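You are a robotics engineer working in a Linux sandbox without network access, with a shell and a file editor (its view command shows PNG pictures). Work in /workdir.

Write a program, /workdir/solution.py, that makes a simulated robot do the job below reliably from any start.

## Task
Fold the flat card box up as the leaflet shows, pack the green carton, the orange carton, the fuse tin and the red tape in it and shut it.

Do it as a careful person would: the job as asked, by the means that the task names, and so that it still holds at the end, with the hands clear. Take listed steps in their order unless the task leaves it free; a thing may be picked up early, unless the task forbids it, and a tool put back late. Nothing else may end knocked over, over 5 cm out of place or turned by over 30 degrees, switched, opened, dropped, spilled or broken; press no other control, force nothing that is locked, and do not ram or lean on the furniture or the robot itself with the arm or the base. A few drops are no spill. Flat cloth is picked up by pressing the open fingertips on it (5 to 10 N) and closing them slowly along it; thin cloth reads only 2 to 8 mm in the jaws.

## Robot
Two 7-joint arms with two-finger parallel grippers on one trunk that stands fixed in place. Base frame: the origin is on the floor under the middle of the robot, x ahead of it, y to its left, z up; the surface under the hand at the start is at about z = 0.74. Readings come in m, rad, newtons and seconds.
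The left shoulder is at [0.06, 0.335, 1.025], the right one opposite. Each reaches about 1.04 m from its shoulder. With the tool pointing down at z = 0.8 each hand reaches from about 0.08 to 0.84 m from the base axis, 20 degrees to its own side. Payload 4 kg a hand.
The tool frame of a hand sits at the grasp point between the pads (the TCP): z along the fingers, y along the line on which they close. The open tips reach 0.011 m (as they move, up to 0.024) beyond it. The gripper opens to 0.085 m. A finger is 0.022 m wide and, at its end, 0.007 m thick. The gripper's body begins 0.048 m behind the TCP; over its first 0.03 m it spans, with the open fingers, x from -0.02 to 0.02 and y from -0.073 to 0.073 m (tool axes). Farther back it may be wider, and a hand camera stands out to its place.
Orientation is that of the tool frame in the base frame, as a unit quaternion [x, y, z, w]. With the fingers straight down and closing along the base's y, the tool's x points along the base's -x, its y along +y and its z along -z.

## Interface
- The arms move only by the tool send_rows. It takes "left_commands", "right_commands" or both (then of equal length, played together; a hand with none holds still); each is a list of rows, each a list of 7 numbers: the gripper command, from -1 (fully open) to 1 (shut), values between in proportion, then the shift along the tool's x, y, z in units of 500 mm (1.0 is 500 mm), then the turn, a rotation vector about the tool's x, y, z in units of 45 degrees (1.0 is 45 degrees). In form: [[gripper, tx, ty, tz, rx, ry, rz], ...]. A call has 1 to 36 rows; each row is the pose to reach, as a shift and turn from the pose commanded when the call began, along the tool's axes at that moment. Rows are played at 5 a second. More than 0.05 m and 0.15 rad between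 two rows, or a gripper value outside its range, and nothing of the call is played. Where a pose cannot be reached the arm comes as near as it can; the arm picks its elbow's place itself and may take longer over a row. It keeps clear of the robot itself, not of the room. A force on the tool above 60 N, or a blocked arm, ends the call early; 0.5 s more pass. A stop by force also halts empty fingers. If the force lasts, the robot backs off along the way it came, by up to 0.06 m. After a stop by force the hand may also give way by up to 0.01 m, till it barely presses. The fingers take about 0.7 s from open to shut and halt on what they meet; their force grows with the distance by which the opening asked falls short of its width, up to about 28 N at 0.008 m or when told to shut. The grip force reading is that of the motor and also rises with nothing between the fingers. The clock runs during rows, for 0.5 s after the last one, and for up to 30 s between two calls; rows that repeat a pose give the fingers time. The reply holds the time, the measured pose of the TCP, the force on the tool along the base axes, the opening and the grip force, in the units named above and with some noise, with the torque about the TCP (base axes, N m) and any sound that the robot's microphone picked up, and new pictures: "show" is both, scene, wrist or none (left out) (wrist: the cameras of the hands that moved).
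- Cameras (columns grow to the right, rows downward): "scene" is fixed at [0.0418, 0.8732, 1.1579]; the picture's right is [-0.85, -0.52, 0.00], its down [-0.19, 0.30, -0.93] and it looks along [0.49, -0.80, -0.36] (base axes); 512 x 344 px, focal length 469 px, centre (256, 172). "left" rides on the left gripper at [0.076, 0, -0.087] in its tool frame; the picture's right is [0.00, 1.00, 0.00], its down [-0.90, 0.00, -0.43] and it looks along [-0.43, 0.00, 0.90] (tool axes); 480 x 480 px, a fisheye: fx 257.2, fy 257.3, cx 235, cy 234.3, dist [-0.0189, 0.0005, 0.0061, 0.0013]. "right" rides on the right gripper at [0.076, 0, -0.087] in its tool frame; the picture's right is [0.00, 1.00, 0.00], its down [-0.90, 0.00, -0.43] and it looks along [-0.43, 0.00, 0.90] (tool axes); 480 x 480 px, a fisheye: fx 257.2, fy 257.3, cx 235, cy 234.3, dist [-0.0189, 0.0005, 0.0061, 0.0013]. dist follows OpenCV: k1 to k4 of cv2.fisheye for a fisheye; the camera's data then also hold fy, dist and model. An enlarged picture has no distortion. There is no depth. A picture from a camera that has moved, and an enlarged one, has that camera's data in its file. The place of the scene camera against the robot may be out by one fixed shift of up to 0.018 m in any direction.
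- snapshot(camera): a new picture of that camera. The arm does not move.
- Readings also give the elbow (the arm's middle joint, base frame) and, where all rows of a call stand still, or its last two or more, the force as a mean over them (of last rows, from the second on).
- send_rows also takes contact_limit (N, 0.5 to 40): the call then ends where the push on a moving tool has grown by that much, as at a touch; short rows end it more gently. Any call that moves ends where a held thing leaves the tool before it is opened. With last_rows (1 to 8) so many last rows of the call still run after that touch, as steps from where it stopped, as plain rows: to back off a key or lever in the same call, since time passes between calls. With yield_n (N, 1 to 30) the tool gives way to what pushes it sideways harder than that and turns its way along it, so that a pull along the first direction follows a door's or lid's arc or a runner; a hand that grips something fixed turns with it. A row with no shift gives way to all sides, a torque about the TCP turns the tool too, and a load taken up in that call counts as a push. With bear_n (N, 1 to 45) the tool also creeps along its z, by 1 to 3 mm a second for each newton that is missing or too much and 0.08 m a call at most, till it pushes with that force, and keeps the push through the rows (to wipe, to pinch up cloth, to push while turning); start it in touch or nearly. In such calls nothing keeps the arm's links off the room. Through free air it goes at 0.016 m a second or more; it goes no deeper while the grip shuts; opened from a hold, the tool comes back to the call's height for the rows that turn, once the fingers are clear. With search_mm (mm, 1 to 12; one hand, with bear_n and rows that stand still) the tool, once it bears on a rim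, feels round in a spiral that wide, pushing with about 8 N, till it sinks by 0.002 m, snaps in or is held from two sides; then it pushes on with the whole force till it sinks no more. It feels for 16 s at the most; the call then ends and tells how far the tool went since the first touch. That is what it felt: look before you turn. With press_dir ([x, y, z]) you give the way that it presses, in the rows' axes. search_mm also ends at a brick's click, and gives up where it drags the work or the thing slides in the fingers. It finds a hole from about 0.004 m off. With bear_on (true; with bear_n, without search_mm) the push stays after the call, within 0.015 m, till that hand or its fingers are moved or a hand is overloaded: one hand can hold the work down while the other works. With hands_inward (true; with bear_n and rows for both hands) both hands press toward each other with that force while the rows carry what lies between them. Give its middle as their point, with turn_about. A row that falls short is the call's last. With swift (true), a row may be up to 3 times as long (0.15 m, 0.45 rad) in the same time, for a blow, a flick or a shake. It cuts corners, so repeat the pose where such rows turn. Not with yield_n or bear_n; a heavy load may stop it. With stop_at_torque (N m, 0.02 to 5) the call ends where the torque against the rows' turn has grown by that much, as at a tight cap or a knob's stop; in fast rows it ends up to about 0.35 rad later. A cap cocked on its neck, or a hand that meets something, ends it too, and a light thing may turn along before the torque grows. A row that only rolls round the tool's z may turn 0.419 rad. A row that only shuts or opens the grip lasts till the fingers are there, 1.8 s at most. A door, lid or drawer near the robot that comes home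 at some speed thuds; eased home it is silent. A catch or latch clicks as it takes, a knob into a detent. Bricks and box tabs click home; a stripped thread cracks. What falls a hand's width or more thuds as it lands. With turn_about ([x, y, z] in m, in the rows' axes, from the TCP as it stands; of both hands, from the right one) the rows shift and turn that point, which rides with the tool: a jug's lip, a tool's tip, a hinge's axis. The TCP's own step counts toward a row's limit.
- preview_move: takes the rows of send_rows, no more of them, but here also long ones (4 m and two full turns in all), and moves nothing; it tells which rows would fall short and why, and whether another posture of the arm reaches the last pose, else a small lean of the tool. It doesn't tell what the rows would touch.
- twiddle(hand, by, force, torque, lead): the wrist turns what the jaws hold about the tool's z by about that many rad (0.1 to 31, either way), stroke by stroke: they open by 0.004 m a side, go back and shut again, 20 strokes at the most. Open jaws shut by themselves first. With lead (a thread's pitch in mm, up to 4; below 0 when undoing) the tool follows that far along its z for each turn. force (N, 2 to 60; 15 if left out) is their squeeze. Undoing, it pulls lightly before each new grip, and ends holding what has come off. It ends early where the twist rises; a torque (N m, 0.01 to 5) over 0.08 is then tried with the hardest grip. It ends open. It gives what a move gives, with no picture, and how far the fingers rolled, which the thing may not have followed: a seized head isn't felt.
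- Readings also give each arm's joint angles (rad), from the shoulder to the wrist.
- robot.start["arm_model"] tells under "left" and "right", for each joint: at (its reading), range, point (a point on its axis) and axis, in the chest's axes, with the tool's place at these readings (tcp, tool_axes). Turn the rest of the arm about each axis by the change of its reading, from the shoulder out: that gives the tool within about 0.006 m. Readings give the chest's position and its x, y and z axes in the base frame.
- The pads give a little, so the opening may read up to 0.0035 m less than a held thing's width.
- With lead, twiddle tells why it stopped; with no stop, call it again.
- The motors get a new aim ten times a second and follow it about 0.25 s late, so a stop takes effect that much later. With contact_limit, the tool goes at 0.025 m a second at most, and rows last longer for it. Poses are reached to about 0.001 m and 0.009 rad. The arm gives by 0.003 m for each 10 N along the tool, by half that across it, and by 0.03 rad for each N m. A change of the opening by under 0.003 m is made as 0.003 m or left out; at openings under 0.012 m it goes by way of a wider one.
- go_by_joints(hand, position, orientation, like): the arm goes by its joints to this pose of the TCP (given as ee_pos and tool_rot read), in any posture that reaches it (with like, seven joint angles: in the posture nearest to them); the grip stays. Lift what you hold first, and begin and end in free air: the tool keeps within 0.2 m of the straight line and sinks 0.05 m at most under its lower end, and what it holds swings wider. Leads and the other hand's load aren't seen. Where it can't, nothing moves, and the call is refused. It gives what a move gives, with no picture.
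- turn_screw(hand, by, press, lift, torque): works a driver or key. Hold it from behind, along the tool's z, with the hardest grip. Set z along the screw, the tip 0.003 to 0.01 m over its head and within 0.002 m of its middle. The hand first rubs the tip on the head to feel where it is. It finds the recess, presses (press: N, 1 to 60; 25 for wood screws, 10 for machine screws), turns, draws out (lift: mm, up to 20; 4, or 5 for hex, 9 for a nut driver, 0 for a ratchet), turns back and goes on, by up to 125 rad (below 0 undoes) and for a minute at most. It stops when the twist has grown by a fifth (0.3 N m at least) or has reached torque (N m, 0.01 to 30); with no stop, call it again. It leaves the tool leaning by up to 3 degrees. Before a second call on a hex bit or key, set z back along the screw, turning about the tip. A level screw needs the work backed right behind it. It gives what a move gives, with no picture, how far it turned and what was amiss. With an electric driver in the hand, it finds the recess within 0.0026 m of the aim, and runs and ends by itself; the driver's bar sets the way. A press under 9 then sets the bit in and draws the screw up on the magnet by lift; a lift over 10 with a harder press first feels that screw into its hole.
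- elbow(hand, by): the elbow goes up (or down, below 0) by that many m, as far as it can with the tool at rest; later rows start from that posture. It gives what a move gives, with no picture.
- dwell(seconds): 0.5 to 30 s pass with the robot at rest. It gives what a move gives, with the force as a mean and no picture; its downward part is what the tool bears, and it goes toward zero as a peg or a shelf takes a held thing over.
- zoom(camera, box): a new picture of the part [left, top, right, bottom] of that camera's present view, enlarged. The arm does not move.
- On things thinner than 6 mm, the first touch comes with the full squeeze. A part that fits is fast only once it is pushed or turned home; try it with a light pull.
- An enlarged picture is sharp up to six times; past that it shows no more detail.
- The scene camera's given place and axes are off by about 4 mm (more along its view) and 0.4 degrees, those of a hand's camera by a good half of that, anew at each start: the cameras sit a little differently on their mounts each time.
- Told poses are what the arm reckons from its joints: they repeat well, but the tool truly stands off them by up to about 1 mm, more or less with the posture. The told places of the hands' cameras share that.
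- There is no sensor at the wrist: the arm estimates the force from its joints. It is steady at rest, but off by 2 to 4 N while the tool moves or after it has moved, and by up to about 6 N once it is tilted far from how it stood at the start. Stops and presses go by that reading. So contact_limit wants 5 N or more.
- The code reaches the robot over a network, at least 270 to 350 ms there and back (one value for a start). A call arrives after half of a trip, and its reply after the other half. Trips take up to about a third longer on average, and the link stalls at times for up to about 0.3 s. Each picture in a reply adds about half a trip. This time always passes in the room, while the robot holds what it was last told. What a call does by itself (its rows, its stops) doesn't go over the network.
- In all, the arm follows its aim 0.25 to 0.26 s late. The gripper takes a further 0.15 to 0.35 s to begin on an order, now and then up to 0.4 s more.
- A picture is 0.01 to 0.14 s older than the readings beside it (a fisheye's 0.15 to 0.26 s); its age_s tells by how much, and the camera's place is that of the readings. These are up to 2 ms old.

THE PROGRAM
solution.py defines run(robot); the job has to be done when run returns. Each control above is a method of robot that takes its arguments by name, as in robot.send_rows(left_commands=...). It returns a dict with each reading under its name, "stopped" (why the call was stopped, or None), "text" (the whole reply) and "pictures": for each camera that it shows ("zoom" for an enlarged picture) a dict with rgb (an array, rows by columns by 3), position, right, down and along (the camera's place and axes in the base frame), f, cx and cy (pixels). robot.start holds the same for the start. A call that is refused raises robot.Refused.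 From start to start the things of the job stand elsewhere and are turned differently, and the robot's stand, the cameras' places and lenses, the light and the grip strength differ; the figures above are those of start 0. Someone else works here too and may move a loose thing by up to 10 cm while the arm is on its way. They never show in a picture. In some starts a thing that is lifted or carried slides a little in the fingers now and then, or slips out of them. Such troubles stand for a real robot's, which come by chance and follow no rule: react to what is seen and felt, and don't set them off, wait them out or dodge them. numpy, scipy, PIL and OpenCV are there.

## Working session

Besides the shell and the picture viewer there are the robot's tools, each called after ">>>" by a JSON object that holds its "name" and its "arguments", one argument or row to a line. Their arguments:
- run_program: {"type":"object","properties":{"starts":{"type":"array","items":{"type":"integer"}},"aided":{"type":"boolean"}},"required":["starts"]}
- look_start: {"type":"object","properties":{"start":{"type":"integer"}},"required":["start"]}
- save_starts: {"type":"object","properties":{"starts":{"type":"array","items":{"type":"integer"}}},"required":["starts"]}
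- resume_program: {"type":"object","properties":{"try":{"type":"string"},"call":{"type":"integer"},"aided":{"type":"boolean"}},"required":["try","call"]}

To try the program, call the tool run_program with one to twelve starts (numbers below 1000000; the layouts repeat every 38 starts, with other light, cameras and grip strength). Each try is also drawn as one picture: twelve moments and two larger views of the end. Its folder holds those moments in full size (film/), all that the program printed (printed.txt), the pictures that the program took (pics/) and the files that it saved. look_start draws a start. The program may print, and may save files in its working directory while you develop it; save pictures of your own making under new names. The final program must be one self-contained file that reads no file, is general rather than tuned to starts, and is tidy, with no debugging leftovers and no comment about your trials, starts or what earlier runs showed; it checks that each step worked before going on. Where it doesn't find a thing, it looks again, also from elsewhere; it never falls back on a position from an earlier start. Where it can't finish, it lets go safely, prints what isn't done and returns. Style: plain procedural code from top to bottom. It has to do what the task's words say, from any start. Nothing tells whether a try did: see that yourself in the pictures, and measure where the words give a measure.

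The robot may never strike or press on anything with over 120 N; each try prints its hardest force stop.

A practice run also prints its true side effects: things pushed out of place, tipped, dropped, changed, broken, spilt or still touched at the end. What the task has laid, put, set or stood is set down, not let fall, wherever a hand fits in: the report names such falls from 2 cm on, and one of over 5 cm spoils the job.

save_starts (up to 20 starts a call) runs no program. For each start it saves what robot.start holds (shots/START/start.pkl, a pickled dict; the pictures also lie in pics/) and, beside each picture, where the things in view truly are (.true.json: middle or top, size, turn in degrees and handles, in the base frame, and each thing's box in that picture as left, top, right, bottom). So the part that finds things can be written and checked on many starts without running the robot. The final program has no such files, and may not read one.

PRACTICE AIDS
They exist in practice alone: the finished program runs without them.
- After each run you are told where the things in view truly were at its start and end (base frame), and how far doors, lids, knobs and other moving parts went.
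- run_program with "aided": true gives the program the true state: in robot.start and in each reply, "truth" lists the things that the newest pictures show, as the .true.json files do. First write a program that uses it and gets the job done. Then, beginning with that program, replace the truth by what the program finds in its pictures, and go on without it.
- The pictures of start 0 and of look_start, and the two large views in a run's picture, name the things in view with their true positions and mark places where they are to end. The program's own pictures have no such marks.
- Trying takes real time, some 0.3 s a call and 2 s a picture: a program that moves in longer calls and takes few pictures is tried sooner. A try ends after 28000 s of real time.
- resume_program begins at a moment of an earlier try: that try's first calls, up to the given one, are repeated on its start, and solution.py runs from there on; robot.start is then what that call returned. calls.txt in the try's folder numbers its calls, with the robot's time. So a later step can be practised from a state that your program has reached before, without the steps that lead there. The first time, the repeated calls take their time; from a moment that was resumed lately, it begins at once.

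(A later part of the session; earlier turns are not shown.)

>>> {"name": "run_program", "arguments": {
  "starts": [6162,6396,770,5272,2110,25,52,13,17,29,35,30],
  "aided": true
}}

```text
start 6162: the program ran to its end; ended at 927 s after 367 calls; force stops 0; side effects: none; picture: runs/094_start6162/film.png
truly, at the start (base frame, m): flat card box middle [0.624, 0.157, 0.741], turned -1.0 degrees; green carton middle [0.628, -0.102, 0.765], turned 11.0 degrees; flat card box inside top [0.624, 0.159, 0.743], turned -1.0 degrees; orange carton middle [0.644, -0.184, 0.763], turned 11.0 degrees; fuse tin middle [0.513, -0.124, 0.761], turned -79.0 degrees; red tape middle [0.529, -0.206, 0.76], turned -79.0 degrees; small goods board middle [0.575, -0.155, 0.745], turned -79.0 degrees; flat card box left side middle [0.505, 0.159, 0.741], turned to 0.0 degrees (shut 90.0, open 0.0); flat card box left back ear middle [0.507, 0.263, 0.741], turned to 0.0 degrees (shut 90.0, open 0.0); flat card box back wall middle [0.626, 0.261, 0.741], turned to -0.0 degrees (shut 90.0, open 0.0); flat card box left front ear middle [0.503, 0.052, 0.741], turned to -0.0 degrees (shut 90.0, open 0.0); flat card box left lid wing middle [0.518, 0.365, 0.741], turned to 0.0 degrees (shut 90.0, open 0.0); flat card box front wall middle [0.622, 0.053, 0.741], turned to -0.0 degrees (shut 90.0, open 0.0); flat card box lid middle [0.628, 0.36, 0.741], turned to 0.0 degrees (shut 90.0, open 0.0); flat card box wall top middle [0.622, 0.027, 0.741], turned to -0.0 degrees (shut 90.0, open 0.0); flat card box inner wall middle [0.622, 0.001, 0.741], turned to 0.0 degrees (shut 90.0, open 0.0)
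truly, at the end (base frame, m): flat card box middle [0.512, 0.095, 0.741], turned 1.0 degrees; flat card box inside top [0.512, 0.097, 0.743], turned 1.0 degrees; flat card box wall top middle [0.514, 0.016, 0.786], turned to 91.4 degrees (shut 90.0, open 0.0); flat card box lid flap middle [0.514, 0.025, 0.769], turned to 86.9 degrees (shut 90.0, open 0.0); flat card box front wall middle [0.514, 0.013, 0.764], turned to 89.3 degrees (shut 90.0, open 0.0); flat card box inner wall middle [0.514, 0.02, 0.764], turned to 87.7 degrees (shut 90.0, open 0.0); flat card box lid middle [0.512, 0.102, 0.787], turned to 92.5 degrees (shut 90.0, open 0.0); flat card box right lid wing middle [0.601, 0.101, 0.77], turned to 98.1 degrees (shut 90.0, open 0.0); flat card box left lid wing middle [0.422, 0.097, 0.77], turned to 98.3 degrees (shut 90.0, open 0.0); flat card box right side middle [0.608, 0.097, 0.764], turned to 89.4 degrees (shut 90.0, open 0.0); flat card box left side middle [0.415, 0.092, 0.764], turned to 89.4 degrees (shut 90.0, open 0.0); small goods board middle [0.575, -0.155, 0.745], turned -79.0 degrees; flat card box back wall middle [0.51, 0.178, 0.764], turned to 87.2 degrees (shut 90.0, open 0.0); flat card box right back ear middle [0.581, 0.175, 0.764], turned to 89.3 degrees (shut 90.0, open 0.0); flat card box left back ear middle [0.438, 0.172, 0.764], turned to 89.3 degrees (shut 90.0, open 0.0)
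truly, parts that move: flat card box left side turns from 90 (shut) to 0 (open) degrees: 0 at the start, 0 to 160.8 on the way, 89.4 at the end; flat card box left back ear turns from 90 (shut) to 0 (open) degrees: 0 at the start, -78.4 to 172 on the way, 89.3 at the end; flat card box back wall turns from 90 (shut) to 0 (open) degrees: -0 at the start, -0.2 to 90.7 on the way, 87.2 at the end; flat card box left front ear turns from 90 (shut) to 0 (open) degrees: -0 at the start, -78.4 to 164.2 on the way, 89.6 at the end; flat card box left lid wing turns from 90 (shut) to 0 (open) degrees: 0 at the start, 0 to 172 on the way, 98.3 at the end; flat card box front wall turns from 90 (shut) to 0 (open) degrees: -0 at the start, -0 to 90.6 on the way, 89.3 at the end; flat card box lid turns from 90 (shut) to 0 (open) degrees: 0 at the start, -0.4 to 92.5 on the way, 92.5 at the end; flat card box wall top turns from 90 (shut) to 0 (open) degrees: -0 at the start, -0 to 116.7 on the way, 91.4 at the end
The box is folded, packed and shut.

start 6396: the program ran to its end; ended at 915 s after 360 calls; force stops 0; side effects: none; picture: runs/094_start6396/film.png
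truly, at the start (base frame, m): flat card box middle [0.401, 0.157, 0.741], turned -83.0 degrees; green carton middle [0.337, -0.291, 0.765], turned -155.0 degrees; flat card box inside top [0.402, 0.157, 0.743], turned -83.0 degrees; orange carton middle [0.302, -0.215, 0.763], turned -155.0 degrees; fuse tin middle [0.443, -0.241, 0.761], turned 115.0 degrees; red tape middle [0.408, -0.165, 0.76], turned 115.0 degrees; flat card box right back ear middle [0.518, 0.052, 0.741], turned to 0.0 degrees (shut 90.0, open 0.0); flat card box right lid wing middle [0.619, 0.074, 0.741], turned to 0.0 degrees (shut 90.0, open 0.0); flat card box back wall middle [0.504, 0.17, 0.741], turned to -0.0 degrees (shut 90.0, open 0.0); flat card box right side middle [0.416, 0.039, 0.741], turned to 0.0 degrees (shut 90.0, open 0.0); flat card box lid middle [0.602, 0.182, 0.741], turned to 0.0 degrees (shut 90.0, open 0.0); small goods board middle [0.376, -0.226, 0.745], turned 115.0 degrees; flat card box lid flap middle [0.696, 0.194, 0.741], turned to 0.0 degrees (shut 90.0, open 0.0); flat card box left back ear middle [0.488, 0.288, 0.741], turned to 0.0 degrees (shut 90.0, open 0.0); flat card box left lid wing middle [0.591, 0.291, 0.741], turned to 0.0 degrees (shut 90.0, open 0.0); flat card box right front ear middle [0.31, 0.025, 0.741], turned to -0.0 degrees (shut 90.0, open 0.0)
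truly, at the end (base frame, m): flat card box middle [0.509, 0.026, 0.741], turned 1.0 degrees; flat card box inside top [0.509, 0.028, 0.743], turned 1.0 degrees; flat card box wall top middle [0.511, -0.053, 0.786], turned to 93.4 degrees (shut 90.0, open 0.0); flat card box front wall middle [0.511, -0.056, 0.764], turned to 89.4 degrees (shut 90.0, open 0.0); flat card box lid flap middle [0.51, -0.044, 0.769], turned to 86.8 degrees (shut 90.0, open 0.0); flat card box inner wall middle [0.51, -0.049, 0.764], turned to 85.7 degrees (shut 90.0, open 0.0); flat card box lid middle [0.508, 0.033, 0.787], turned to 92.7 degrees (shut 90.0, open 0.0); flat card box right lid wing middle [0.598, 0.032, 0.77], turned to 97.9 degrees (shut 90.0, open 0.0); flat card box left lid wing middle [0.419, 0.028, 0.77], turned to 98.2 degrees (shut 90.0, open 0.0); flat card box right side middle [0.605, 0.028, 0.764], turned to 89.6 degrees (shut 90.0, open 0.0); flat card box left side middle [0.412, 0.024, 0.764], turned to 89.6 degrees (shut 90.0, open 0.0); flat card box back wall middle [0.507, 0.109, 0.764], turned to 87.2 degrees (shut 90.0, open 0.0); small goods board middle [0.376, -0.226, 0.745], turned 115.0 degrees; flat card box right back ear middle [0.578, 0.106, 0.764], turned to 89.4 degrees (shut 90.0, open 0.0); flat card box left back ear middle [0.436, 0.103, 0.764], turned to 89.4 degrees (shut 90.0, open 0.0); blue t-shirt middle [0.603, 0.634, 0.786], its own corners (two of the hem, then the upper outer ends) [[0.561, 0.536, 0.742], [0.579, 0.568, 0.741], [0.642, 0.537, 0.77], [0.629, 0.538, 0.744]], the middle of its top edge [0.624, 0.693, 0.819], 12% lying open
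truly, parts that move: flat card box right back ear turns from 90 (shut) to 0 (open) degrees: 0 at the start, -48.6 to 172 on the way, 89.4 at the end; flat card box right lid wing turns from 90 (shut) to 0 (open) degrees: 0 at the start, 0 to 172 on the way, 97.9 at the end; flat card box back wall turns from 90 (shut) to 0 (open) degrees: -0 at the start, -0.1 to 90.7 on the way, 87.2 at the end; flat card box right side turns from 90 (shut) to 0 (open) degrees: 0 at the start, 0 to 152.5 on the way, 89.6 at the end; flat card box lid turns from 90 (shut) to 0 (open) degrees: 0 at the start, -0.5 to 92.7 on the way, 92.7 at the end; flat card box lid flap turns from 90 (shut) to 0 (open) degrees: 0 at the start, 0 to 102.5 on the way, 86.8 at the end; flat card box left back ear turns from 90 (shut) to 0 (open) degrees: 0 at the start, -77.6 to 172 on the way, 89.4 at the end; flat card box left lid wing turns from 90 (shut) to 0 (open) degrees: 0 at the start, 0 to 172 on the way, 98.2 at the end
The box is folded, packed and shut.

start 770: the program ran to its end; ended at 968 s after 393 calls; force stops 0; side effects: none; picture: runs/094_start770/film.png
truly, at the start (base frame, m): flat card box middle [0.431, 0.107, 0.741], turned 38.0 degrees; green carton middle [0.426, -0.366, 0.765], turned -72.0 degrees; flat card box inside top [0.43, 0.108, 0.743], turned 38.0 degrees; orange carton middle [0.346, -0.392, 0.763], turned -72.0 degrees; fuse tin middle [0.39, -0.255, 0.761], turned -162.0 degrees; red tape middle [0.31, -0.281, 0.76], turned -162.0 degrees; flat card box left front ear middle [0.402, -0.05, 0.741], turned to -0.0 degrees (shut 90.0, open 0.0); flat card box left side middle [0.336, 0.034, 0.741], turned to 0.0 degrees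 (shut 90.0, open 0.0); flat card box front wall middle [0.494, 0.024, 0.741], turned to -0.0 degrees (shut 90.0, open 0.0); flat card box wall top middle [0.51, 0.004, 0.741], turned to -0.0 degrees (shut 90.0, open 0.0); flat card box inner wall middle [0.526, -0.016, 0.741], turned to 0.0 degrees (shut 90.0, open 0.0); flat card box left back ear middle [0.273, 0.117, 0.741], turned to 0.0 degrees (shut 90.0, open 0.0); flat card box back wall middle [0.367, 0.19, 0.741], turned to -0.0 degrees (shut 90.0, open 0.0); small goods board middle [0.367, -0.321, 0.745], turned -162.0 degrees; flat card box right front ear middle [0.59, 0.095, 0.741], turned to -0.0 degrees (shut 90.0, open 0.0); flat card box right side middle [0.525, 0.18, 0.741], turned to 0.0 degrees (shut 90.0, open 0.0)
truly, at the end (base frame, m): flat card box middle [0.506, 0.023, 0.741], turned 0.0 degrees; flat card box inside top [0.506, 0.024, 0.743], turned 0.0 degrees; flat card box wall top middle [0.505, -0.056, 0.786], turned to 93.2 degrees (shut 90.0, open 0.0); flat card box lid flap middle [0.505, -0.048, 0.77], turned to 87.1 degrees (shut 90.0, open 0.0); flat card box front wall middle [0.505, -0.059, 0.764], turned to 89.4 degrees (shut 90.0, open 0.0); flat card box inner wall middle [0.505, -0.052, 0.764], turned to 85.9 degrees (shut 90.0, open 0.0); flat card box lid middle [0.506, 0.03, 0.787], turned to 92.3 degrees (shut 90.0, open 0.0); flat card box right lid wing middle [0.595, 0.027, 0.77], turned to 97.6 degrees (shut 90.0, open 0.0); flat card box left lid wing middle [0.416, 0.027, 0.77], turned to 98.2 degrees (shut 90.0, open 0.0); flat card box right side middle [0.602, 0.023, 0.764], turned to 89.6 degrees (shut 90.0, open 0.0); flat card box left side middle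 [0.409, 0.023, 0.764], turned to 89.6 degrees (shut 90.0, open 0.0); flat card box back wall middle [0.506, 0.105, 0.764], turned to 87.2 degrees (shut 90.0, open 0.0); flat card box right back ear middle [0.577, 0.101, 0.764], turned to 89.4 degrees (shut 90.0, open 0.0); flat card box left back ear middle [0.434, 0.101, 0.764], turned to 89.4 degrees (shut 90.0, open 0.0); small goods board middle [0.367, -0.321, 0.745], turned -162.0 degrees; blue t-shirt middle [0.603, 0.535, 0.786], its own corners (two of the hem, then the upper outer ends) [[0.56, 0.437, 0.742], [0.578, 0.468, 0.741], [0.642, 0.438, 0.77], [0.628, 0.439, 0.744]], the middle of its top edge [0.624, 0.593, 0.818], 12% lying open
truly, parts that move: flat card box left front ear turns from 90 (shut) to 0 (open) degrees: -0 at the start, -78.9 to 164.7 on the way, 89.6 at the end; flat card box left side turns from 90 (shut) to 0 (open) degrees: 0 at the start, 0 to 160.9 on the way, 89.6 at the end; flat card box front wall turns from 90 (shut) to 0 (open) degrees: -0 at the start, -0 to 90.6 on the way, 89.4 at the end; flat card box wall top turns from 90 (shut) to 0 (open) degrees: -0 at the start, -0 to 117.9 on the way, 93.2 at the end; flat card box inner wall turns from 90 (shut) to 0 (open) degrees: 0 at the start, 0 to 109.5 on the way, 85.9 at the end; flat card box left back ear turns from 90 (shut) to 0 (open) degrees: 0 at the start, -78.8 to 172 on the way, 89.4 at the end; flat card box back wall turns from 90 (shut) to 0 (open) degrees: -0 at the start, -0.2 to 90.7 on the way, 87.2 at the end; flat card box right front ear turns from 90 (shut) to 0 (open) degrees: -0 at the start, -53.9 to 162.6 on the way, 89.6 at the end
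The box is folded, packed and shut.

start 5272: the program ran to its end; ended at 964 s after 374 calls; force stops 0; side effects: none; picture: runs/094_start5272/film.png
truly, at the start (base frame, m): flat card box middle [0.429, 0.075, 0.741], turned -63.0 degrees; green carton middle [0.329, -0.295, 0.765], turned -175.0 degrees; flat card box inside top [0.431, 0.076, 0.743], turned -63.0 degrees; orange carton middle [0.322, -0.211, 0.763], turned -175.0 degrees; fuse tin middle [0.446, -0.285, 0.761], turned 95.0 degrees; red tape middle [0.438, -0.201, 0.76], turned 95.0 degrees; flat card box back wall middle [0.522, 0.123, 0.741], turned to -0.0 degrees (shut 90.0, open 0.0); flat card box left side middle [0.375, 0.182, 0.741], turned to 0.0 degrees (shut 90.0, open 0.0); flat card box right side middle [0.484, -0.031, 0.741], turned to 0.0 degrees (shut 90.0, open 0.0); flat card box front wall middle [0.337, 0.028, 0.741], turned to -0.0 degrees (shut 90.0, open 0.0); flat card box left back ear middle [0.468, 0.229, 0.741], turned to 0.0 degrees (shut 90.0, open 0.0); flat card box right back ear middle [0.576, 0.017, 0.741], turned to 0.0 degrees (shut 90.0, open 0.0); flat card box wall top middle [0.314, 0.016, 0.741], turned to -0.0 degrees (shut 90.0, open 0.0); flat card box left front ear middle [0.28, 0.133, 0.741], turned to -0.0 degrees (shut 90.0, open 0.0); flat card box lid middle [0.61, 0.168, 0.741], turned to 0.0 degrees (shut 90.0, open 0.0); flat card box right front ear middle [0.389, -0.079, 0.741], turned to -0.0 degrees (shut 90.0, open 0.0)
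truly, at the end (base frame, m): flat card box middle [0.515, 0.029, 0.741], turned 1.0 degrees; flat card box inside top [0.515, 0.03, 0.743], turned 1.0 degrees; orange carton middle [0.556, 0.062, 0.755], turned -178.0 degrees; flat card box wall top middle [0.516, -0.05, 0.786], turned to 92.4 degrees (shut 90.0, open 0.0); flat card box lid flap middle [0.516, -0.042, 0.77], turned to 87.1 degrees (shut 90.0, open 0.0); flat card box front wall middle [0.516, -0.053, 0.764], turned to 89.4 degrees (shut 90.0, open 0.0); flat card box inner wall middle [0.516, -0.046, 0.764], turned to 86.7 degrees (shut 90.0, open 0.0); flat card box lid middle [0.515, 0.036, 0.787], turned to 92.3 degrees (shut 90.0, open 0.0); flat card box right lid wing middle [0.604, 0.035, 0.77], turned to 98.3 degrees (shut 90.0, open 0.0); flat card box left lid wing middle [0.425, 0.031, 0.77], turned to 98.4 degrees (shut 90.0, open 0.0); flat card box right side middle [0.611, 0.031, 0.764], turned to 89.5 degrees (shut 90.0, open 0.0); flat card box left side middle [0.418, 0.027, 0.764], turned to 89.5 degrees (shut 90.0, open 0.0); flat card box back wall middle [0.513, 0.111, 0.764], turned to 87.2 degrees (shut 90.0, open 0.0); flat card box right back ear middle [0.584, 0.109, 0.764], turned to 89.3 degrees (shut 90.0, open 0.0); flat card box left back ear middle [0.442, 0.106, 0.764], turned to 89.3 degrees (shut 90.0, open 0.0); small goods board middle [0.387, -0.248, 0.745], turned 95.0 degrees
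truly, parts that move: flat card box back wall turns from 90 (shut) to 0 (open) degrees: -0 at the start, -0.3 to 90.7 on the way, 87.2 at the end; flat card box left side turns from 90 (shut) to 0 (open) degrees: 0 at the start, 0 to 160.9 on the way, 89.5 at the end; flat card box right side turns from 90 (shut) to 0 (open) degrees: 0 at the start, 0 to 160.4 on the way, 89.5 at the end; flat card box front wall turns from 90 (shut) to 0 (open) degrees: -0 at the start, -0 to 90.6 on the way, 89.4 at the end; flat card box left back ear turns from 90 (shut) to 0 (open) degrees: 0 at the start, -78.9 to 172 on the way, 89.3 at the end; flat card box right back ear turns from 90 (shut) to 0 (open) degrees: 0 at the start, -76.8 to 172 on the way, 89.3 at the end; flat card box wall top turns from 90 (shut) to 0 (open) degrees: -0 at the start, -0 to 116.4 on the way, 92.4 at the end; flat card box left front ear turns from 90 (shut) to 0 (open) degrees: -0 at the start, -78.9 to 163.2 on the way, 89.6 at the end
The box is folded, packed and shut.

start 2110: the program ran to its end; ended at 994 s after 384 calls; force stops 0; side effects: none; picture: runs/094_start2110/film.png
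truly, at the start (base frame, m): flat card box middle [0.432, 0.115, 0.741], turned 5.0 degrees; green carton middle [0.381, -0.144, 0.765], turned 44.0 degrees; flat card box inside top [0.432, 0.117, 0.743], turned 5.0 degrees; orange carton middle [0.439, -0.204, 0.763], turned 44.0 degrees; fuse tin middle [0.296, -0.225, 0.761], turned -46.0 degrees; red tape middle [0.355, -0.285, 0.76], turned -46.0 degrees; flat card box right side middle [0.55, 0.125, 0.741], turned to 0.0 degrees (shut 90.0, open 0.0); flat card box right front ear middle [0.559, 0.019, 0.741], turned to -0.0 degrees (shut 90.0, open 0.0); flat card box front wall middle [0.441, 0.011, 0.741], turned to -0.0 degrees (shut 90.0, open 0.0); flat card box wall top middle [0.443, -0.014, 0.741], turned to -0.0 degrees (shut 90.0, open 0.0); flat card box right back ear middle [0.541, 0.229, 0.741], turned to 0.0 degrees (shut 90.0, open 0.0); flat card box inner wall middle [0.445, -0.04, 0.741], turned to 0.0 degrees (shut 90.0, open 0.0); flat card box back wall middle [0.423, 0.219, 0.741], turned to -0.0 degrees (shut 90.0, open 0.0); small goods board middle [0.365, -0.217, 0.745], turned -46.0 degrees; flat card box left side middle [0.313, 0.105, 0.741], turned to 0.0 degrees (shut 90.0, open 0.0); flat card box left front ear middle [0.322, -0.001, 0.741], turned to -0.0 degrees (shut 90.0, open 0.0)
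truly, at the end (base frame, m): flat card box middle [0.515, 0.054, 0.741], turned 1.0 degrees; green carton middle [0.474, 0.086, 0.757], turned 1.0 degrees; flat card box inside top [0.515, 0.056, 0.743], turned 1.0 degrees; fuse tin middle [0.476, 0.029, 0.753], turned 45.0 degrees; flat card box wall top middle [0.517, -0.025, 0.787], turned to 90.5 degrees (shut 90.0, open 0.0); flat card box lid flap middle [0.517, -0.016, 0.77], turned to 87.1 degrees (shut 90.0, open 0.0); flat card box front wall middle [0.517, -0.028, 0.764], turned to 89.3 degrees (shut 90.0, open 0.0); flat card box inner wall middle [0.517, -0.021, 0.764], turned to 88.6 degrees (shut 90.0, open 0.0); flat card box lid middle [0.515, 0.061, 0.787], turned to 92.3 degrees (shut 90.0, open 0.0); flat card box right lid wing middle [0.605, 0.06, 0.77], turned to 98.6 degrees (shut 90.0, open 0.0); flat card box left lid wing middle [0.426, 0.056, 0.77], turned to 98.1 degrees (shut 90.0, open 0.0); flat card box right side middle [0.612, 0.056, 0.764], turned to 89.2 degrees (shut 90.0, open 0.0); flat card box left side middle [0.419, 0.052, 0.764], turned to 89.2 degrees (shut 90.0, open 0.0); flat card box back wall middle [0.513, 0.137, 0.764], turned to 87.2 degrees (shut 90.0, open 0.0); flat card box right back ear middle [0.585, 0.134, 0.764], turned to 89.3 degrees (shut 90.0, open 0.0); flat card box left back ear middle [0.442, 0.131, 0.764], turned to 89.3 degrees (shut 90.0, open 0.0)
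truly, parts that move: flat card box right side turns from 90 (shut) to 0 (open) degrees: 0 at the start, 0 to 160 on the way, 89.2 at the end; flat card box right front ear turns from 90 (shut) to 0 (open) degrees: -0 at the start, -75.6 to 159.5 on the way, 89.6 at the end; flat card box front wall turns from 90 (shut) to 0 (open) degrees: -0 at the start, -0 to 90.6 on the way, 89.3 at the end; flat card box wall top turns from 90 (shut) to 0 (open) degrees: -0 at the start, -0 to 118.5 on the way, 90.5 at the end; flat card box right back ear turns from 90 (shut) to 0 (open) degrees: 0 at the start, -75.5 to 172 on the way, 89.3 at the end; flat card box inner wall turns from 90 (shut) to 0 (open) degrees: 0 at the start, 0 to 109.5 on the way, 88.6 at the end; flat card box back wall turns from 90 (shut) to 0 (open) degrees: -0 at the start, -0.1 to 90.7 on the way, 87.2 at the end; flat card box left side turns from 90 (shut) to 0 (open) degrees: 0 at the start, 0 to 161.1 on the way, 89.2 at the end
The box is folded, packed and shut.

start 25: the program ran to its end; ended at 955 s after 381 calls; force stops 0; side effects: none; picture: runs/094_start25/film.png
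truly, at the start (base frame, m): flat card box middle [0.42, 0.044, 0.741], turned -116.0 degrees; green carton middle [0.282, -0.284, 0.765], turned 175.0 degrees; flat card box inside top [0.422, 0.044, 0.743], turned -116.0 degrees; orange carton middle [0.289, -0.201, 0.763], turned 175.0 degrees; fuse tin middle [0.399, -0.294, 0.761], turned 85.0 degrees; red tape middle [0.406, -0.21, 0.76], turned 85.0 degrees; flat card box back wall middle [0.514, -0.001, 0.741], turned to -0.0 degrees (shut 90.0, open 0.0); flat card box left side middle [0.472, 0.152, 0.741], turned to 0.0 degrees (shut 90.0, open 0.0); flat card box left back ear middle [0.565, 0.107, 0.741], turned to 0.0 degrees (shut 90.0, open 0.0); flat card box right side middle [0.369, -0.063, 0.741], turned to 0.0 degrees (shut 90.0, open 0.0); flat card box right back ear middle [0.462, -0.108, 0.741], turned to 0.0 degrees (shut 90.0, open 0.0); flat card box front wall middle [0.326, 0.089, 0.741], turned to -0.0 degrees (shut 90.0, open 0.0); flat card box lid middle [0.604, -0.044, 0.741], turned to 0.0 degrees (shut 90.0, open 0.0); flat card box wall top middle [0.303, 0.101, 0.741], turned to -0.0 degrees (shut 90.0, open 0.0); flat card box left front ear middle [0.376, 0.198, 0.741], turned to -0.0 degrees (shut 90.0, open 0.0); flat card box right front ear middle [0.273, -0.017, 0.741], turned to -0.0 degrees (shut 90.0, open 0.0)
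truly, at the end (base frame, m): flat card box middle [0.514, 0.024, 0.741], turned 1.0 degrees; flat card box inside top [0.514, 0.026, 0.743], turned 1.0 degrees; flat card box wall top middle [0.515, -0.055, 0.786], turned to 92.0 degrees (shut 90.0, open 0.0); flat card box front wall middle [0.515, -0.058, 0.764], turned to 89.3 degrees (shut 90.0, open 0.0); flat card box lid flap middle [0.515, -0.046, 0.769], turned to 86.8 degrees (shut 90.0, open 0.0); flat card box inner wall middle [0.515, -0.051, 0.764], turned to 87.1 degrees (shut 90.0, open 0.0); flat card box lid middle [0.514, 0.031, 0.787], turned to 92.6 degrees (shut 90.0, open 0.0); flat card box right lid wing middle [0.604, 0.029, 0.77], turned to 97.9 degrees (shut 90.0, open 0.0); flat card box left lid wing middle [0.425, 0.027, 0.77], turned to 98.1 degrees (shut 90.0, open 0.0); flat card box right side middle [0.611, 0.025, 0.764], turned to 89.4 degrees (shut 90.0, open 0.0); flat card box left side middle [0.417, 0.022, 0.764], turned to 89.4 degrees (shut 90.0, open 0.0); flat card box back wall middle [0.513, 0.107, 0.764], turned to 87.2 degrees (shut 90.0, open 0.0); flat card box right back ear middle [0.584, 0.104, 0.764], turned to 89.3 degrees (shut 90.0, open 0.0); flat card box left back ear middle [0.442, 0.101, 0.764], turned to 89.3 degrees (shut 90.0, open 0.0); small goods board middle [0.347, -0.247, 0.745], turned 86.0 degrees; blue t-shirt middle [0.602, 0.635, 0.786], its own corners (two of the hem, then the upper outer ends) [[0.56, 0.537, 0.742], [0.578, 0.568, 0.741], [0.642, 0.538, 0.77], [0.628, 0.539, 0.744]], the middle of its top edge [0.624, 0.693, 0.819], 12% lying open
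truly, parts that move: flat card box back wall turns from 90 (shut) to 0 (open) degrees: -0 at the start, -0.1 to 90.7 on the way, 87.2 at the end; flat card box left side turns from 90 (shut) to 0 (open) degrees: 0 at the start, 0 to 160.9 on the way, 89.4 at the end; flat card box left back ear turns from 90 (shut) to 0 (open) degrees: 0 at the start, -78.8 to 172 on the way, 89.3 at the end; flat card box right side turns from 90 (shut) to 0 (open) degrees: 0 at the start, 0 to 160 on the way, 89.4 at the end; flat card box right back ear turns from 90 (shut) to 0 (open) degrees: 0 at the start, -75.2 to 172 on the way, 89.3 at the end; flat card box front wall turns from 90 (shut) to 0 (open) degrees: -0 at the start, -0 to 90.6 on the way, 89.3 at the end; flat card box lid turns from 90 (shut) to 0 (open) degrees: 0 at the start, -0.4 to 92.6 on the way, 92.6 at the end; flat card box wall top turns from 90 (shut) to 0 (open) degrees: -0 at the start, -0 to 117.4 on the way, 92 at the end
The box is folded, packed and shut.

start 52: the program ran to its end; ended at 999 s after 402 calls; force stops 0; side effects: none; picture: runs/094_start52/film.png
truly, at the start (base frame, m): flat card box middle [0.478, 0.076, 0.741], turned -63.0 degrees; green carton middle [0.517, -0.314, 0.765], turned -72.0 degrees; flat card box inside top [0.479, 0.077, 0.743], turned -63.0 degrees; orange carton middle [0.438, -0.341, 0.763], turned -72.0 degrees; fuse tin middle [0.481, -0.203, 0.761], turned -162.0 degrees; red tape middle [0.401, -0.23, 0.76], turned -162.0 degrees; flat card box back wall middle [0.571, 0.123, 0.741], turned to -0.0 degrees (shut 90.0, open 0.0); flat card box right back ear middle [0.624, 0.016, 0.741], turned to 0.0 degrees (shut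 90.0, open 0.0); flat card box right side middle [0.531, -0.03, 0.741], turned to 0.0 degrees (shut 90.0, open 0.0); small goods board middle [0.458, -0.269, 0.745], turned -162.0 degrees; flat card box left back ear middle [0.517, 0.229, 0.741], turned to 0.0 degrees (shut 90.0, open 0.0); flat card box left side middle [0.424, 0.183, 0.741], turned to 0.0 degrees (shut 90.0, open 0.0); flat card box lid middle [0.66, 0.167, 0.741], turned to 0.0 degrees (shut 90.0, open 0.0); flat card box front wall middle [0.384, 0.03, 0.741], turned to -0.0 degrees (shut 90.0, open 0.0); flat card box right lid wing middle [0.711, 0.071, 0.741], turned to 0.0 degrees (shut 90.0, open 0.0); flat card box left lid wing middle [0.613, 0.266, 0.741], turned to 0.0 degrees (shut 90.0, open 0.0)
truly, at the end (base frame, m): flat card box middle [0.515, 0.027, 0.741], turned 1.0 degrees; flat card box inside top [0.515, 0.029, 0.743], turned 1.0 degrees; flat card box wall top middle [0.517, -0.051, 0.786], turned to 92.6 degrees (shut 90.0, open 0.0); flat card box front wall middle [0.517, -0.054, 0.764], turned to 89.4 degrees (shut 90.0, open 0.0); flat card box lid flap middle [0.517, -0.043, 0.768], turned to 86.7 degrees (shut 90.0, open 0.0); flat card box inner wall middle [0.517, -0.047, 0.764], turned to 86.5 degrees (shut 90.0, open 0.0); flat card box lid middle [0.515, 0.035, 0.787], turned to 92.7 degrees (shut 90.0, open 0.0); flat card box right lid wing middle [0.605, 0.033, 0.769], turned to 97.9 degrees (shut 90.0, open 0.0); flat card box left lid wing middle [0.426, 0.03, 0.769], turned to 98.0 degrees (shut 90.0, open 0.0); flat card box right side middle [0.612, 0.029, 0.764], turned to 89.5 degrees (shut 90.0, open 0.0); flat card box left side middle [0.419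, 0.026, 0.764], turned to 89.5 degrees (shut 90.0, open 0.0); flat card box back wall middle [0.514, 0.11, 0.764], turned to 87.2 degrees (shut 90.0, open 0.0); small goods board middle [0.458, -0.269, 0.745], turned -162.0 degrees; flat card box right back ear middle [0.585, 0.107, 0.764], turned to 89.4 degrees (shut 90.0, open 0.0); flat card box left back ear middle [0.443, 0.105, 0.764], turned to 89.4 degrees (shut 90.0, open 0.0); blue t-shirt middle [0.702, 0.635, 0.786], its own corners (two of the hem, then the upper outer ends) [[0.66, 0.537, 0.742], [0.678, 0.568, 0.741], [0.742, 0.538, 0.77], [0.728, 0.539, 0.744]], the middle of its top edge [0.724, 0.693, 0.819], 12% lying open
truly, parts that move: flat card box back wall turns from 90 (shut) to 0 (open) degrees: -0 at the start, -0.1 to 90.7 on the way, 87.2 at the end; flat card box right back ear turns from 90 (shut) to 0 (open) degrees: 0 at the start, -76 to 172 on the way, 89.4 at the end; flat card box right side turns from 90 (shut) to 0 (open) degrees: 0 at the start, 0 to 160.1 on the way, 89.5 at the end; flat card box left back ear turns from 90 (shut) to 0 (open) degrees: 0 at the start, -78.9 to 172 on the way, 89.4 at the end; flat card box left side turns from 90 (shut) to 0 (open) degrees: 0 at the start, 0 to 161.2 on the way, 89.5 at the end; flat card box lid turns from 90 (shut) to 0 (open) degrees: 0 at the start, -0.4 to 92.7 on the way, 92.7 at the end; flat card box front wall turns from 90 (shut) to 0 (open) degrees: -0 at the start, -0 to 90.7 on the way, 89.4 at the end; flat card box right lid wing turns from 90 (shut) to 0 (open) degrees: 0 at the start, 0 to 172 on the way, 97.9 at the end
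The box is folded, packed and shut.

start 13: the program ran to its end; ended at 963 s after 372 calls; force stops 0; side effects: none; picture: runs/094_start13/film.png
truly, at the start (base frame, m): flat card box middle [0.443, 0.097, 0.741], turned -125.0 degrees; green carton middle [0.432, -0.14, 0.765], turned -11.0 degrees; flat card box inside top [0.445, 0.097, 0.743], turned -125.0 degrees; orange carton middle [0.416, -0.223, 0.763], turned -11.0 degrees; fuse tin middle [0.317, -0.118, 0.761], turned -101.0 degrees; red tape middle [0.301, -0.201, 0.76], turned -101.0 degrees; small goods board middle [0.363, -0.17, 0.745], turned -101.0 degrees; flat card box back wall middle [0.529, 0.038, 0.741], turned to -0.0 degrees (shut 90.0, open 0.0); flat card box right side middle [0.375, 0.0, 0.741], turned to 0.0 degrees (shut 90.0, open 0.0); flat card box front wall middle [0.358, 0.157, 0.741], turned to -0.0 degrees (shut 90.0, open 0.0); flat card box left side middle [0.512, 0.195, 0.741], turned to 0.0 degrees (shut 90.0, open 0.0); flat card box right lid wing middle [0.55, -0.11, 0.741], turned to 0.0 degrees (shut 90.0, open 0.0); flat card box right back ear middle [0.46, -0.059, 0.741], turned to 0.0 degrees (shut 90.0, open 0.0); flat card box wall top middle [0.337, 0.172, 0.741], turned to -0.0 degrees (shut 90.0, open 0.0); flat card box left back ear middle [0.596, 0.136, 0.741], turned to 0.0 degrees (shut 90.0, open 0.0); flat card box right front ear middle [0.288, 0.061, 0.741], turned to -0.0 degrees (shut 90.0, open 0.0)
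truly, at the end (base frame, m): flat card box middle [0.517, 0.077, 0.741], turned 1.0 degrees; flat card box inside top [0.517, 0.079, 0.743], turned 1.0 degrees; fuse tin middle [0.479, 0.048, 0.753], turned -10.0 degrees; flat card box wall top middle [0.518, -0.001, 0.786], turned to 91.7 degrees (shut 90.0, open 0.0); flat card box front wall middle [0.518, -0.005, 0.764], turned to 89.3 degrees (shut 90.0, open 0.0); flat card box lid flap middle [0.518, 0.007, 0.769], turned to 86.8 degrees (shut 90.0, open 0.0); flat card box inner wall middle [0.518, 0.003, 0.764], turned to 87.4 degrees (shut 90.0, open 0.0); flat card box lid middle [0.517, 0.084, 0.787], turned to 92.6 degrees (shut 90.0, open 0.0); flat card box right lid wing middle [0.607, 0.082, 0.77], turned to 97.3 degrees (shut 90.0, open 0.0); flat card box left lid wing middle [0.428, 0.081, 0.77], turned to 98.5 degrees (shut 90.0, open 0.0); flat card box right side middle [0.614, 0.078, 0.764], turned to 89.5 degrees (shut 90.0, open 0.0); flat card box left side middle [0.421, 0.076, 0.764], turned to 89.5 degrees (shut 90.0, open 0.0); flat card box back wall middle [0.517, 0.16, 0.764], turned to 87.2 degrees (shut 90.0, open 0.0); flat card box right back ear middle [0.588, 0.156, 0.764], turned to 89.4 degrees (shut 90.0, open 0.0); flat card box left back ear middle [0.445, 0.155, 0.764], turned to 89.4 degrees (shut 90.0, open 0.0); small goods board middle [0.363, -0.17, 0.745], turned -101.0 degrees
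truly, parts that move: flat card box back wall turns from 90 (shut) to 0 (open) degrees: -0 at the start, -0.1 to 90.7 on the way, 87.2 at the end; flat card box right side turns from 90 (shut) to 0 (open) degrees: 0 at the start, 0 to 156.5 on the way, 89.5 at the end; flat card box front wall turns from 90 (shut) to 0 (open) degrees: -0 at the start, -0 to 90.6 on the way, 89.3 at the end; flat card box left side turns from 90 (shut) to 0 (open) degrees: 0 at the start, 0 to 160.8 on the way, 89.5 at the end; flat card box right lid wing turns from 90 (shut) to 0 (open) degrees: 0 at the start, 0 to 172 on the way, 97.3 at the end; flat card box right back ear turns from 90 (shut) to 0 (open) degrees: 0 at the start, -62 to 172 on the way, 89.4 at the end; flat card box wall top turns from 90 (shut) to 0 (open) degrees: -0 at the start, -0 to 116.2 on the way, 91.7 at the end; flat card box left back ear turns from 90 (shut) to 0 (open) degrees: 0 at the start, -78.3 to 172 on the way, 89.4 at the end
The box is folded, packed and shut.

start 17: the program ran to its end; ended at 903 s after 361 calls; force stops 0; side effects: none; picture: runs/094_start17/film.png
truly, at the start (base frame, m): flat card box middle [0.372, 0.089, 0.741], turned 11.0 degrees; green carton middle [0.42, -0.358, 0.765], turned -93.0 degrees; flat card box inside top [0.371, 0.091, 0.743], turned 11.0 degrees; orange carton middle [0.336, -0.355, 0.763], turned -93.0 degrees; fuse tin middle [0.425, -0.242, 0.761], turned 177.0 degrees; red tape middle [0.341, -0.238, 0.76], turned 177.0 degrees; flat card box front wall middle [0.391, -0.013, 0.741], turned to -0.0 degrees (shut 90.0, open 0.0); flat card box wall top middle [0.396, -0.039, 0.741], turned to -0.0 degrees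 (shut 90.0, open 0.0); flat card box inner wall middle [0.401, -0.064, 0.741], turned to 0.0 degrees (shut 90.0, open 0.0); flat card box left front ear middle [0.275, -0.038, 0.741], turned to -0.0 degrees (shut 90.0, open 0.0); flat card box left side middle [0.255, 0.067, 0.741], turned to 0.0 degrees (shut 90.0, open 0.0); flat card box right front ear middle [0.509, 0.007, 0.741], turned to -0.0 degrees (shut 90.0, open 0.0); flat card box right side middle [0.489, 0.111, 0.741], turned to 0.0 degrees (shut 90.0, open 0.0); small goods board middle [0.381, -0.295, 0.745], turned 177.0 degrees; flat card box back wall middle [0.352, 0.191, 0.741], turned to -0.0 degrees (shut 90.0, open 0.0); flat card box left back ear middle [0.235, 0.168, 0.741], turned to 0.0 degrees (shut 90.0, open 0.0)
truly, at the end (base frame, m): flat card box middle [0.51, 0.028, 0.741], turned 0.0 degrees; flat card box inside top [0.51, 0.03, 0.743], turned 0.0 degrees; flat card box wall top middle [0.511, -0.051, 0.786], turned to 92.9 degrees (shut 90.0, open 0.0); flat card box front wall middle [0.511, -0.054, 0.764], turned to 89.4 degrees (shut 90.0, open 0.0); flat card box lid flap middle [0.51, -0.042, 0.768], turned to 86.6 degrees (shut 90.0, open 0.0); flat card box inner wall middle [0.511, -0.047, 0.764], turned to 86.2 degrees (shut 90.0, open 0.0); flat card box lid middle [0.51, 0.035, 0.786], turned to 92.9 degrees (shut 90.0, open 0.0); flat card box left lid wing middle [0.42, 0.031, 0.769], turned to 98.3 degrees (shut 90.0, open 0.0); flat card box right lid wing middle [0.599, 0.033, 0.769], turned to 98.1 degrees (shut 90.0, open 0.0); flat card box left side middle [0.413, 0.027, 0.764], turned to 89.6 degrees (shut 90.0, open 0.0); flat card box right side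 middle [0.607, 0.029, 0.764], turned to 89.5 degrees (shut 90.0, open 0.0); flat card box back wall middle [0.509, 0.111, 0.764], turned to 87.2 degrees (shut 90.0, open 0.0); flat card box left back ear middle [0.438, 0.106, 0.764], turned to 89.4 degrees (shut 90.0, open 0.0); flat card box right back ear middle [0.58, 0.107, 0.764], turned to 89.4 degrees (shut 90.0, open 0.0); small goods board middle [0.381, -0.295, 0.745], turned 177.0 degrees; blue t-shirt middle [0.603, 0.584, 0.786], its own corners (two of the hem, then the upper outer ends) [[0.561, 0.486, 0.742], [0.579, 0.518, 0.741], [0.642, 0.487, 0.77], [0.629, 0.488, 0.744]], the middle of its top edge [0.624, 0.643, 0.819], 12% lying open
truly, parts that move: flat card box front wall turns from 90 (shut) to 0 (open) degrees: -0 at the start, -0 to 90.6 on the way, 89.4 at the end; flat card box wall top turns from 90 (shut) to 0 (open) degrees: -0 at the start, -0 to 120.6 on the way, 92.9 at the end; flat card box inner wall turns from 90 (shut) to 0 (open) degrees: 0 at the start, -0.3 to 110.2 on the way, 86.2 at the end; flat card box left front ear turns from 90 (shut) to 0 (open) degrees: -0 at the start, -78.3 to 163.7 on the way, 89.6 at the end; flat card box left side turns from 90 (shut) to 0 (open) degrees: 0 at the start, 0 to 160.7 on the way, 89.6 at the end; flat card box right front ear turns from 90 (shut) to 0 (open) degrees: -0 at the start, -76.6 to 161.2 on the way, 89.6 at the end; flat card box right side turns from 90 (shut) to 0 (open) degrees: 0 at the start, 0 to 160.3 on the way, 89.5 at the end; flat card box back wall turns from 90 (shut) to 0 (open) degrees: -0 at the start, -0.2 to 90.7 on the way, 87.2 at the end
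The box is folded, packed and shut.

start 29: the program ran to its end; ended at 928 s after 381 calls; force stops 0; side effects: none; picture: runs/094_start29/film.png
truly, at the start (base frame, m): flat card box middle [0.615, 0.135, 0.741], turned 1.0 degrees; green carton middle [0.496, -0.298, 0.765], turned -176.0 degrees; flat card box inside top [0.615, 0.137, 0.743], turned 1.0 degrees; orange carton middle [0.491, -0.214, 0.763], turned -176.0 degrees; fuse tin middle [0.613, -0.29, 0.761], turned 94.0 degrees; red tape middle [0.608, -0.207, 0.76], turned 94.0 degrees; small goods board middle [0.555, -0.252, 0.745], turned 94.0 degrees; flat card box left side middle [0.496, 0.133, 0.741], turned to 0.0 degrees (shut 90.0, open 0.0); flat card box left back ear middle [0.494, 0.236, 0.741], turned to 0.0 degrees (shut 90.0, open 0.0); flat card box left front ear middle [0.498, 0.026, 0.741], turned to -0.0 degrees (shut 90.0, open 0.0); flat card box left lid wing middle [0.502, 0.339, 0.741], turned to 0.0 degrees (shut 90.0, open 0.0); flat card box back wall middle [0.613, 0.239, 0.741], turned to -0.0 degrees (shut 90.0, open 0.0); flat card box front wall middle [0.617, 0.031, 0.741], turned to -0.0 degrees (shut 90.0, open 0.0); flat card box wall top middle [0.617, 0.005, 0.741], turned to -0.0 degrees (shut 90.0, open 0.0); flat card box inner wall middle [0.618, -0.021, 0.741], turned to 0.0 degrees (shut 90.0, open 0.0); flat card box lid middle [0.611, 0.338, 0.741], turned to 0.0 degrees (shut 90.0, open 0.0)
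truly, at the end (base frame, m): flat card box middle [0.516, 0.014, 0.741], turned 1.0 degrees; flat card box inside top [0.516, 0.015, 0.743], turned 1.0 degrees; flat card box wall top middle [0.517, -0.065, 0.786], turned to 93.3 degrees (shut 90.0, open 0.0); flat card box front wall middle [0.517, -0.068, 0.764], turned to 89.4 degrees (shut 90.0, open 0.0); flat card box inner wall middle [0.517, -0.061, 0.764], turned to 85.8 degrees (shut 90.0, open 0.0); flat card box lid flap middle [0.517, -0.057, 0.765], turned to 85.7 degrees (shut 90.0, open 0.0); flat card box lid middle [0.516, 0.021, 0.785], turned to 93.8 degrees (shut 90.0, open 0.0); flat card box left lid wing middle [0.426, 0.017, 0.768], turned to 98.1 degrees (shut 90.0, open 0.0); flat card box left side middle [0.419, 0.012, 0.764], turned to 89.6 degrees (shut 90.0, open 0.0); flat card box right lid wing middle [0.605, 0.019, 0.768], turned to 98.1 degrees (shut 90.0, open 0.0); flat card box right side middle [0.612, 0.015, 0.764], turned to 89.6 degrees (shut 90.0, open 0.0); small goods board middle [0.555, -0.252, 0.745], turned 94.0 degrees; flat card box back wall middle [0.515, 0.096, 0.764], turned to 87.3 degrees (shut 90.0, open 0.0); flat card box left back ear middle [0.443, 0.091, 0.764], turned to 89.4 degrees (shut 90.0, open 0.0); flat card box right back ear middle [0.586, 0.093, 0.764], turned to 89.4 degrees (shut 90.0, open 0.0)
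truly, parts that move: flat card box left side turns from 90 (shut) to 0 (open) degrees: 0 at the start, 0 to 160.9 on the way, 89.6 at the end; flat card box left back ear turns from 90 (shut) to 0 (open) degrees: 0 at the start, -78.8 to 172 on the way, 89.4 at the end; flat card box left front ear turns from 90 (shut) to 0 (open) degrees: -0 at the start, -78.8 to 165.2 on the way, 89.6 at the end; flat card box left lid wing turns from 90 (shut) to 0 (open) degrees: 0 at the start, 0 to 172 on the way, 98.1 at the end; flat card box back wall turns from 90 (shut) to 0 (open) degrees: -0 at the start, -0.1 to 90.7 on the way, 87.3 at the end; flat card box front wall turns from 90 (shut) to 0 (open) degrees: -0 at the start, -0 to 90.6 on the way, 89.4 at the end; flat card box wall top turns from 90 (shut) to 0 (open) degrees: -0 at the start, -0 to 118.2 on the way, 93.3 at the end; flat card box inner wall turns from 90 (shut) to 0 (open) degrees: 0 at the start, 0 to 109.4 on the way, 85.8 at the end
The box is folded, packed and shut.

start 35: the program ran to its end; ended at 1080 s after 440 calls; force stops 0; side effects: none; picture: runs/094_start35/film.png
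truly, at the start (base frame, m): flat card box middle [0.613, 0.089, 0.741], turned 45.0 degrees; green carton middle [0.575, -0.347, 0.765], turned -121.0 degrees; flat card box inside top [0.612, 0.09, 0.743], turned 45.0 degrees; orange carton middle [0.504, -0.303, 0.763], turned -121.0 degrees; fuse tin middle [0.636, -0.247, 0.761], turned 149.0 degrees; red tape middle [0.564, -0.203, 0.76], turned 149.0 degrees; flat card box back wall middle [0.538, 0.162, 0.741], turned to -0.0 degrees (shut 90.0, open 0.0); flat card box left back ear middle [0.455, 0.077, 0.741], turned to 0.0 degrees (shut 90.0, open 0.0); flat card box left side middle [0.529, 0.004, 0.741], turned to 0.0 degrees (shut 90.0, open 0.0); flat card box lid middle [0.468, 0.231, 0.741], turned to -0.0 degrees (shut 90.0, open 0.0); flat card box left lid wing middle [0.389, 0.155, 0.741], turned to 0.0 degrees (shut 90.0, open 0.0); flat card box front wall middle [0.687, 0.015, 0.741], turned to -0.0 degrees (shut 90.0, open 0.0); flat card box left front ear middle [0.605, -0.071, 0.741], turned to -0.0 degrees (shut 90.0, open 0.0); flat card box right back ear middle [0.622, 0.246, 0.741], turned to 0.0 degrees (shut 90.0, open 0.0); flat card box right side middle [0.696, 0.173, 0.741], turned to 0.0 degrees (shut 90.0, open 0.0); flat card box wall top middle [0.705, -0.003, 0.741], turned to -0.0 degrees (shut 90.0, open 0.0)
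truly, at the end (base frame, m): flat card box middle [0.512, -0.044, 0.741], turned 2.0 degrees; flat card box inside top [0.512, -0.042, 0.743], turned 2.0 degrees; flat card box wall top middle [0.515, -0.123, 0.786], turned to 93.3 degrees (shut 90.0, open 0.0); flat card box front wall middle [0.516, -0.126, 0.764], turned to 89.4 degrees (shut 90.0, open 0.0); flat card box inner wall middle [0.515, -0.119, 0.764], turned to 85.8 degrees (shut 90.0, open 0.0); flat card box lid flap middle [0.515, -0.114, 0.765], turned to 85.6 degrees (shut 90.0, open 0.0); flat card box lid middle [0.512, -0.037, 0.785], turned to 93.9 degrees (shut 90.0, open 0.0); small goods board middle [0.572, -0.272, 0.745], turned 149.0 degrees; flat card box right lid wing middle [0.601, -0.036, 0.768], turned to 98.2 degrees (shut 90.0, open 0.0); flat card box left lid wing middle [0.422, -0.044, 0.768], turned to 98.3 degrees (shut 90.0, open 0.0); flat card box right side middle [0.609, -0.04, 0.764], turned to 89.6 degrees (shut 90.0, open 0.0); flat card box left side middle [0.415, -0.048, 0.764], turned to 89.6 degrees (shut 90.0, open 0.0); flat card box back wall middle [0.508, 0.038, 0.764], turned to 87.3 degrees (shut 90.0, open 0.0); flat card box right back ear middle [0.58, 0.037, 0.764], turned to 89.4 degrees (shut 90.0, open 0.0); flat card box left back ear middle [0.438, 0.031, 0.764], turned to 89.4 degrees (shut 90.0, open 0.0)
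truly, parts that move: flat card box back wall turns from 90 (shut) to 0 (open) degrees: -0 at the start, -0.4 to 90.7 on the way, 87.3 at the end; flat card box left back ear turns from 90 (shut) to 0 (open) degrees: 0 at the start, -78.1 to 172 on the way, 89.4 at the end; flat card box left side turns from 90 (shut) to 0 (open) degrees: 0 at the start, 0 to 160.7 on the way, 89.6 at the end; flat card box lid turns from 90 (shut) to 0 (open) degrees: -0 at the start, -0.4 to 93.9 on the way, 93.9 at the end; flat card box left lid wing turns from 90 (shut) to 0 (open) degrees: 0 at the start, 0 to 172 on the way, 98.3 at the end; flat card box front wall turns from 90 (shut) to 0 (open) degrees: -0 at the start, -0 to 90.6 on the way, 89.4 at the end; flat card box left front ear turns from 90 (shut) to 0 (open) degrees: -0 at the start, -78.2 to 165.7 on the way, 89.6 at the end; flat card box right back ear turns from 90 (shut) to 0 (open) degrees: 0 at the start, -77.3 to 172 on the way, 89.4 at the end
The box is folded, packed and shut.

start 30: the program ran to its end; ended at 918 s after 360 calls; force stops 0; side effects: none; picture: runs/094_start30/film.png
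truly, at the start (base frame, m): flat card box middle [0.463, 0.032, 0.741], turned -93.0 degrees; green carton middle [0.346, -0.257, 0.765], turned -178.0 degrees; flat card box inside top [0.465, 0.031, 0.743], turned -93.0 degrees; orange carton middle [0.342, -0.173, 0.763], turned -178.0 degrees; fuse tin middle [0.463, -0.252, 0.761], turned 92.0 degrees; red tape middle [0.459, -0.168, 0.76], turned 92.0 degrees; flat card box left side middle [0.47, 0.15, 0.741], turned to 0.0 degrees (shut 90.0, open 0.0); flat card box front wall middle [0.359, 0.038, 0.741], turned to -0.0 degrees (shut 90.0, open 0.0); flat card box back wall middle [0.567, 0.025, 0.741], turned to -0.0 degrees (shut 90.0, open 0.0); flat card box wall top middle [0.333, 0.039, 0.741], turned to -0.0 degrees (shut 90.0, open 0.0); flat card box left front ear middle [0.364, 0.157, 0.741], turned to -0.0 degrees (shut 90.0, open 0.0); flat card box left back ear middle [0.574, 0.144, 0.741], turned to 0.0 degrees (shut 90.0, open 0.0); flat card box right side middle [0.456, -0.087, 0.741], turned to 0.0 degrees (shut 90.0, open 0.0); flat card box inner wall middle [0.308, 0.041, 0.741], turned to 0.0 degrees (shut 90.0, open 0.0); flat card box right front ear middle [0.35, -0.081, 0.741], turned to -0.0 degrees (shut 90.0, open 0.0); flat card box right back ear middle [0.56, -0.093, 0.741], turned to 0.0 degrees (shut 90.0, open 0.0)
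truly, at the end (base frame, m): flat card box middle [0.511, 0.026, 0.741], turned 1.0 degrees; flat card box inside top [0.511, 0.028, 0.743], turned 1.0 degrees; orange carton middle [0.554, 0.059, 0.755], turned -179.0 degrees; flat card box wall top middle [0.512, -0.052, 0.786], turned to 92.7 degrees (shut 90.0, open 0.0); flat card box lid flap middle [0.512, -0.044, 0.771], turned to 87.4 degrees (shut 90.0, open 0.0); flat card box front wall middle [0.512, -0.056, 0.764], turned to 89.4 degrees (shut 90.0, open 0.0); flat card box inner wall middle [0.512, -0.048, 0.764], turned to 86.4 degrees (shut 90.0, open 0.0); flat card box lid middle [0.511, 0.033, 0.788], turned to 92.0 degrees (shut 90.0, open 0.0); flat card box right lid wing middle [0.601, 0.031, 0.771], turned to 97.6 degrees (shut 90.0, open 0.0); flat card box left lid wing middle [0.422, 0.029, 0.771], turned to 98.4 degrees (shut 90.0, open 0.0); flat card box right side middle [0.608, 0.027, 0.764], turned to 89.5 degrees (shut 90.0, open 0.0); flat card box left side middle [0.415, 0.025, 0.764], turned to 89.5 degrees (shut 90.0, open 0.0); small goods board middle [0.406, -0.213, 0.745], turned 92.0 degrees; flat card box back wall middle [0.511, 0.109, 0.764], turned to 87.1 degrees (shut 90.0, open 0.0); flat card box right back ear middle [0.582, 0.106, 0.764], turned to 89.3 degrees (shut 90.0, open 0.0); flat card box left back ear middle [0.439, 0.104, 0.764], turned to 89.3 degrees (shut 90.0, open 0.0)
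truly, parts that move: flat card box left side turns from 90 (shut) to 0 (open) degrees: 0 at the start, 0 to 160.8 on the way, 89.5 at the end; flat card box front wall turns from 90 (shut) to 0 (open) degrees: -0 at the start, -0 to 90.6 on the way, 89.4 at the end; flat card box back wall turns from 90 (shut) to 0 (open) degrees: -0 at the start, -0 to 90.7 on the way, 87.1 at the end; flat card box wall top turns from 90 (shut) to 0 (open) degrees: -0 at the start, -0 to 116.8 on the way, 92.7 at the end; flat card box left front ear turns from 90 (shut) to 0 (open) degrees: -0 at the start, -78.7 to 162.4 on the way, 89.6 at the end; flat card box left back ear turns from 90 (shut) to 0 (open) degrees: 0 at the start, -78.7 to 172 on the way, 89.3 at the end; flat card box right side turns from 90 (shut) to 0 (open) degrees: 0 at the start, 0 to 159.2 on the way, 89.5 at the end; flat card box inner wall turns from 90 (shut) to 0 (open) degrees: 0 at the start, 0 to 110.8 on the way, 86.4 at the end
The box is folded, packed and shut.
```

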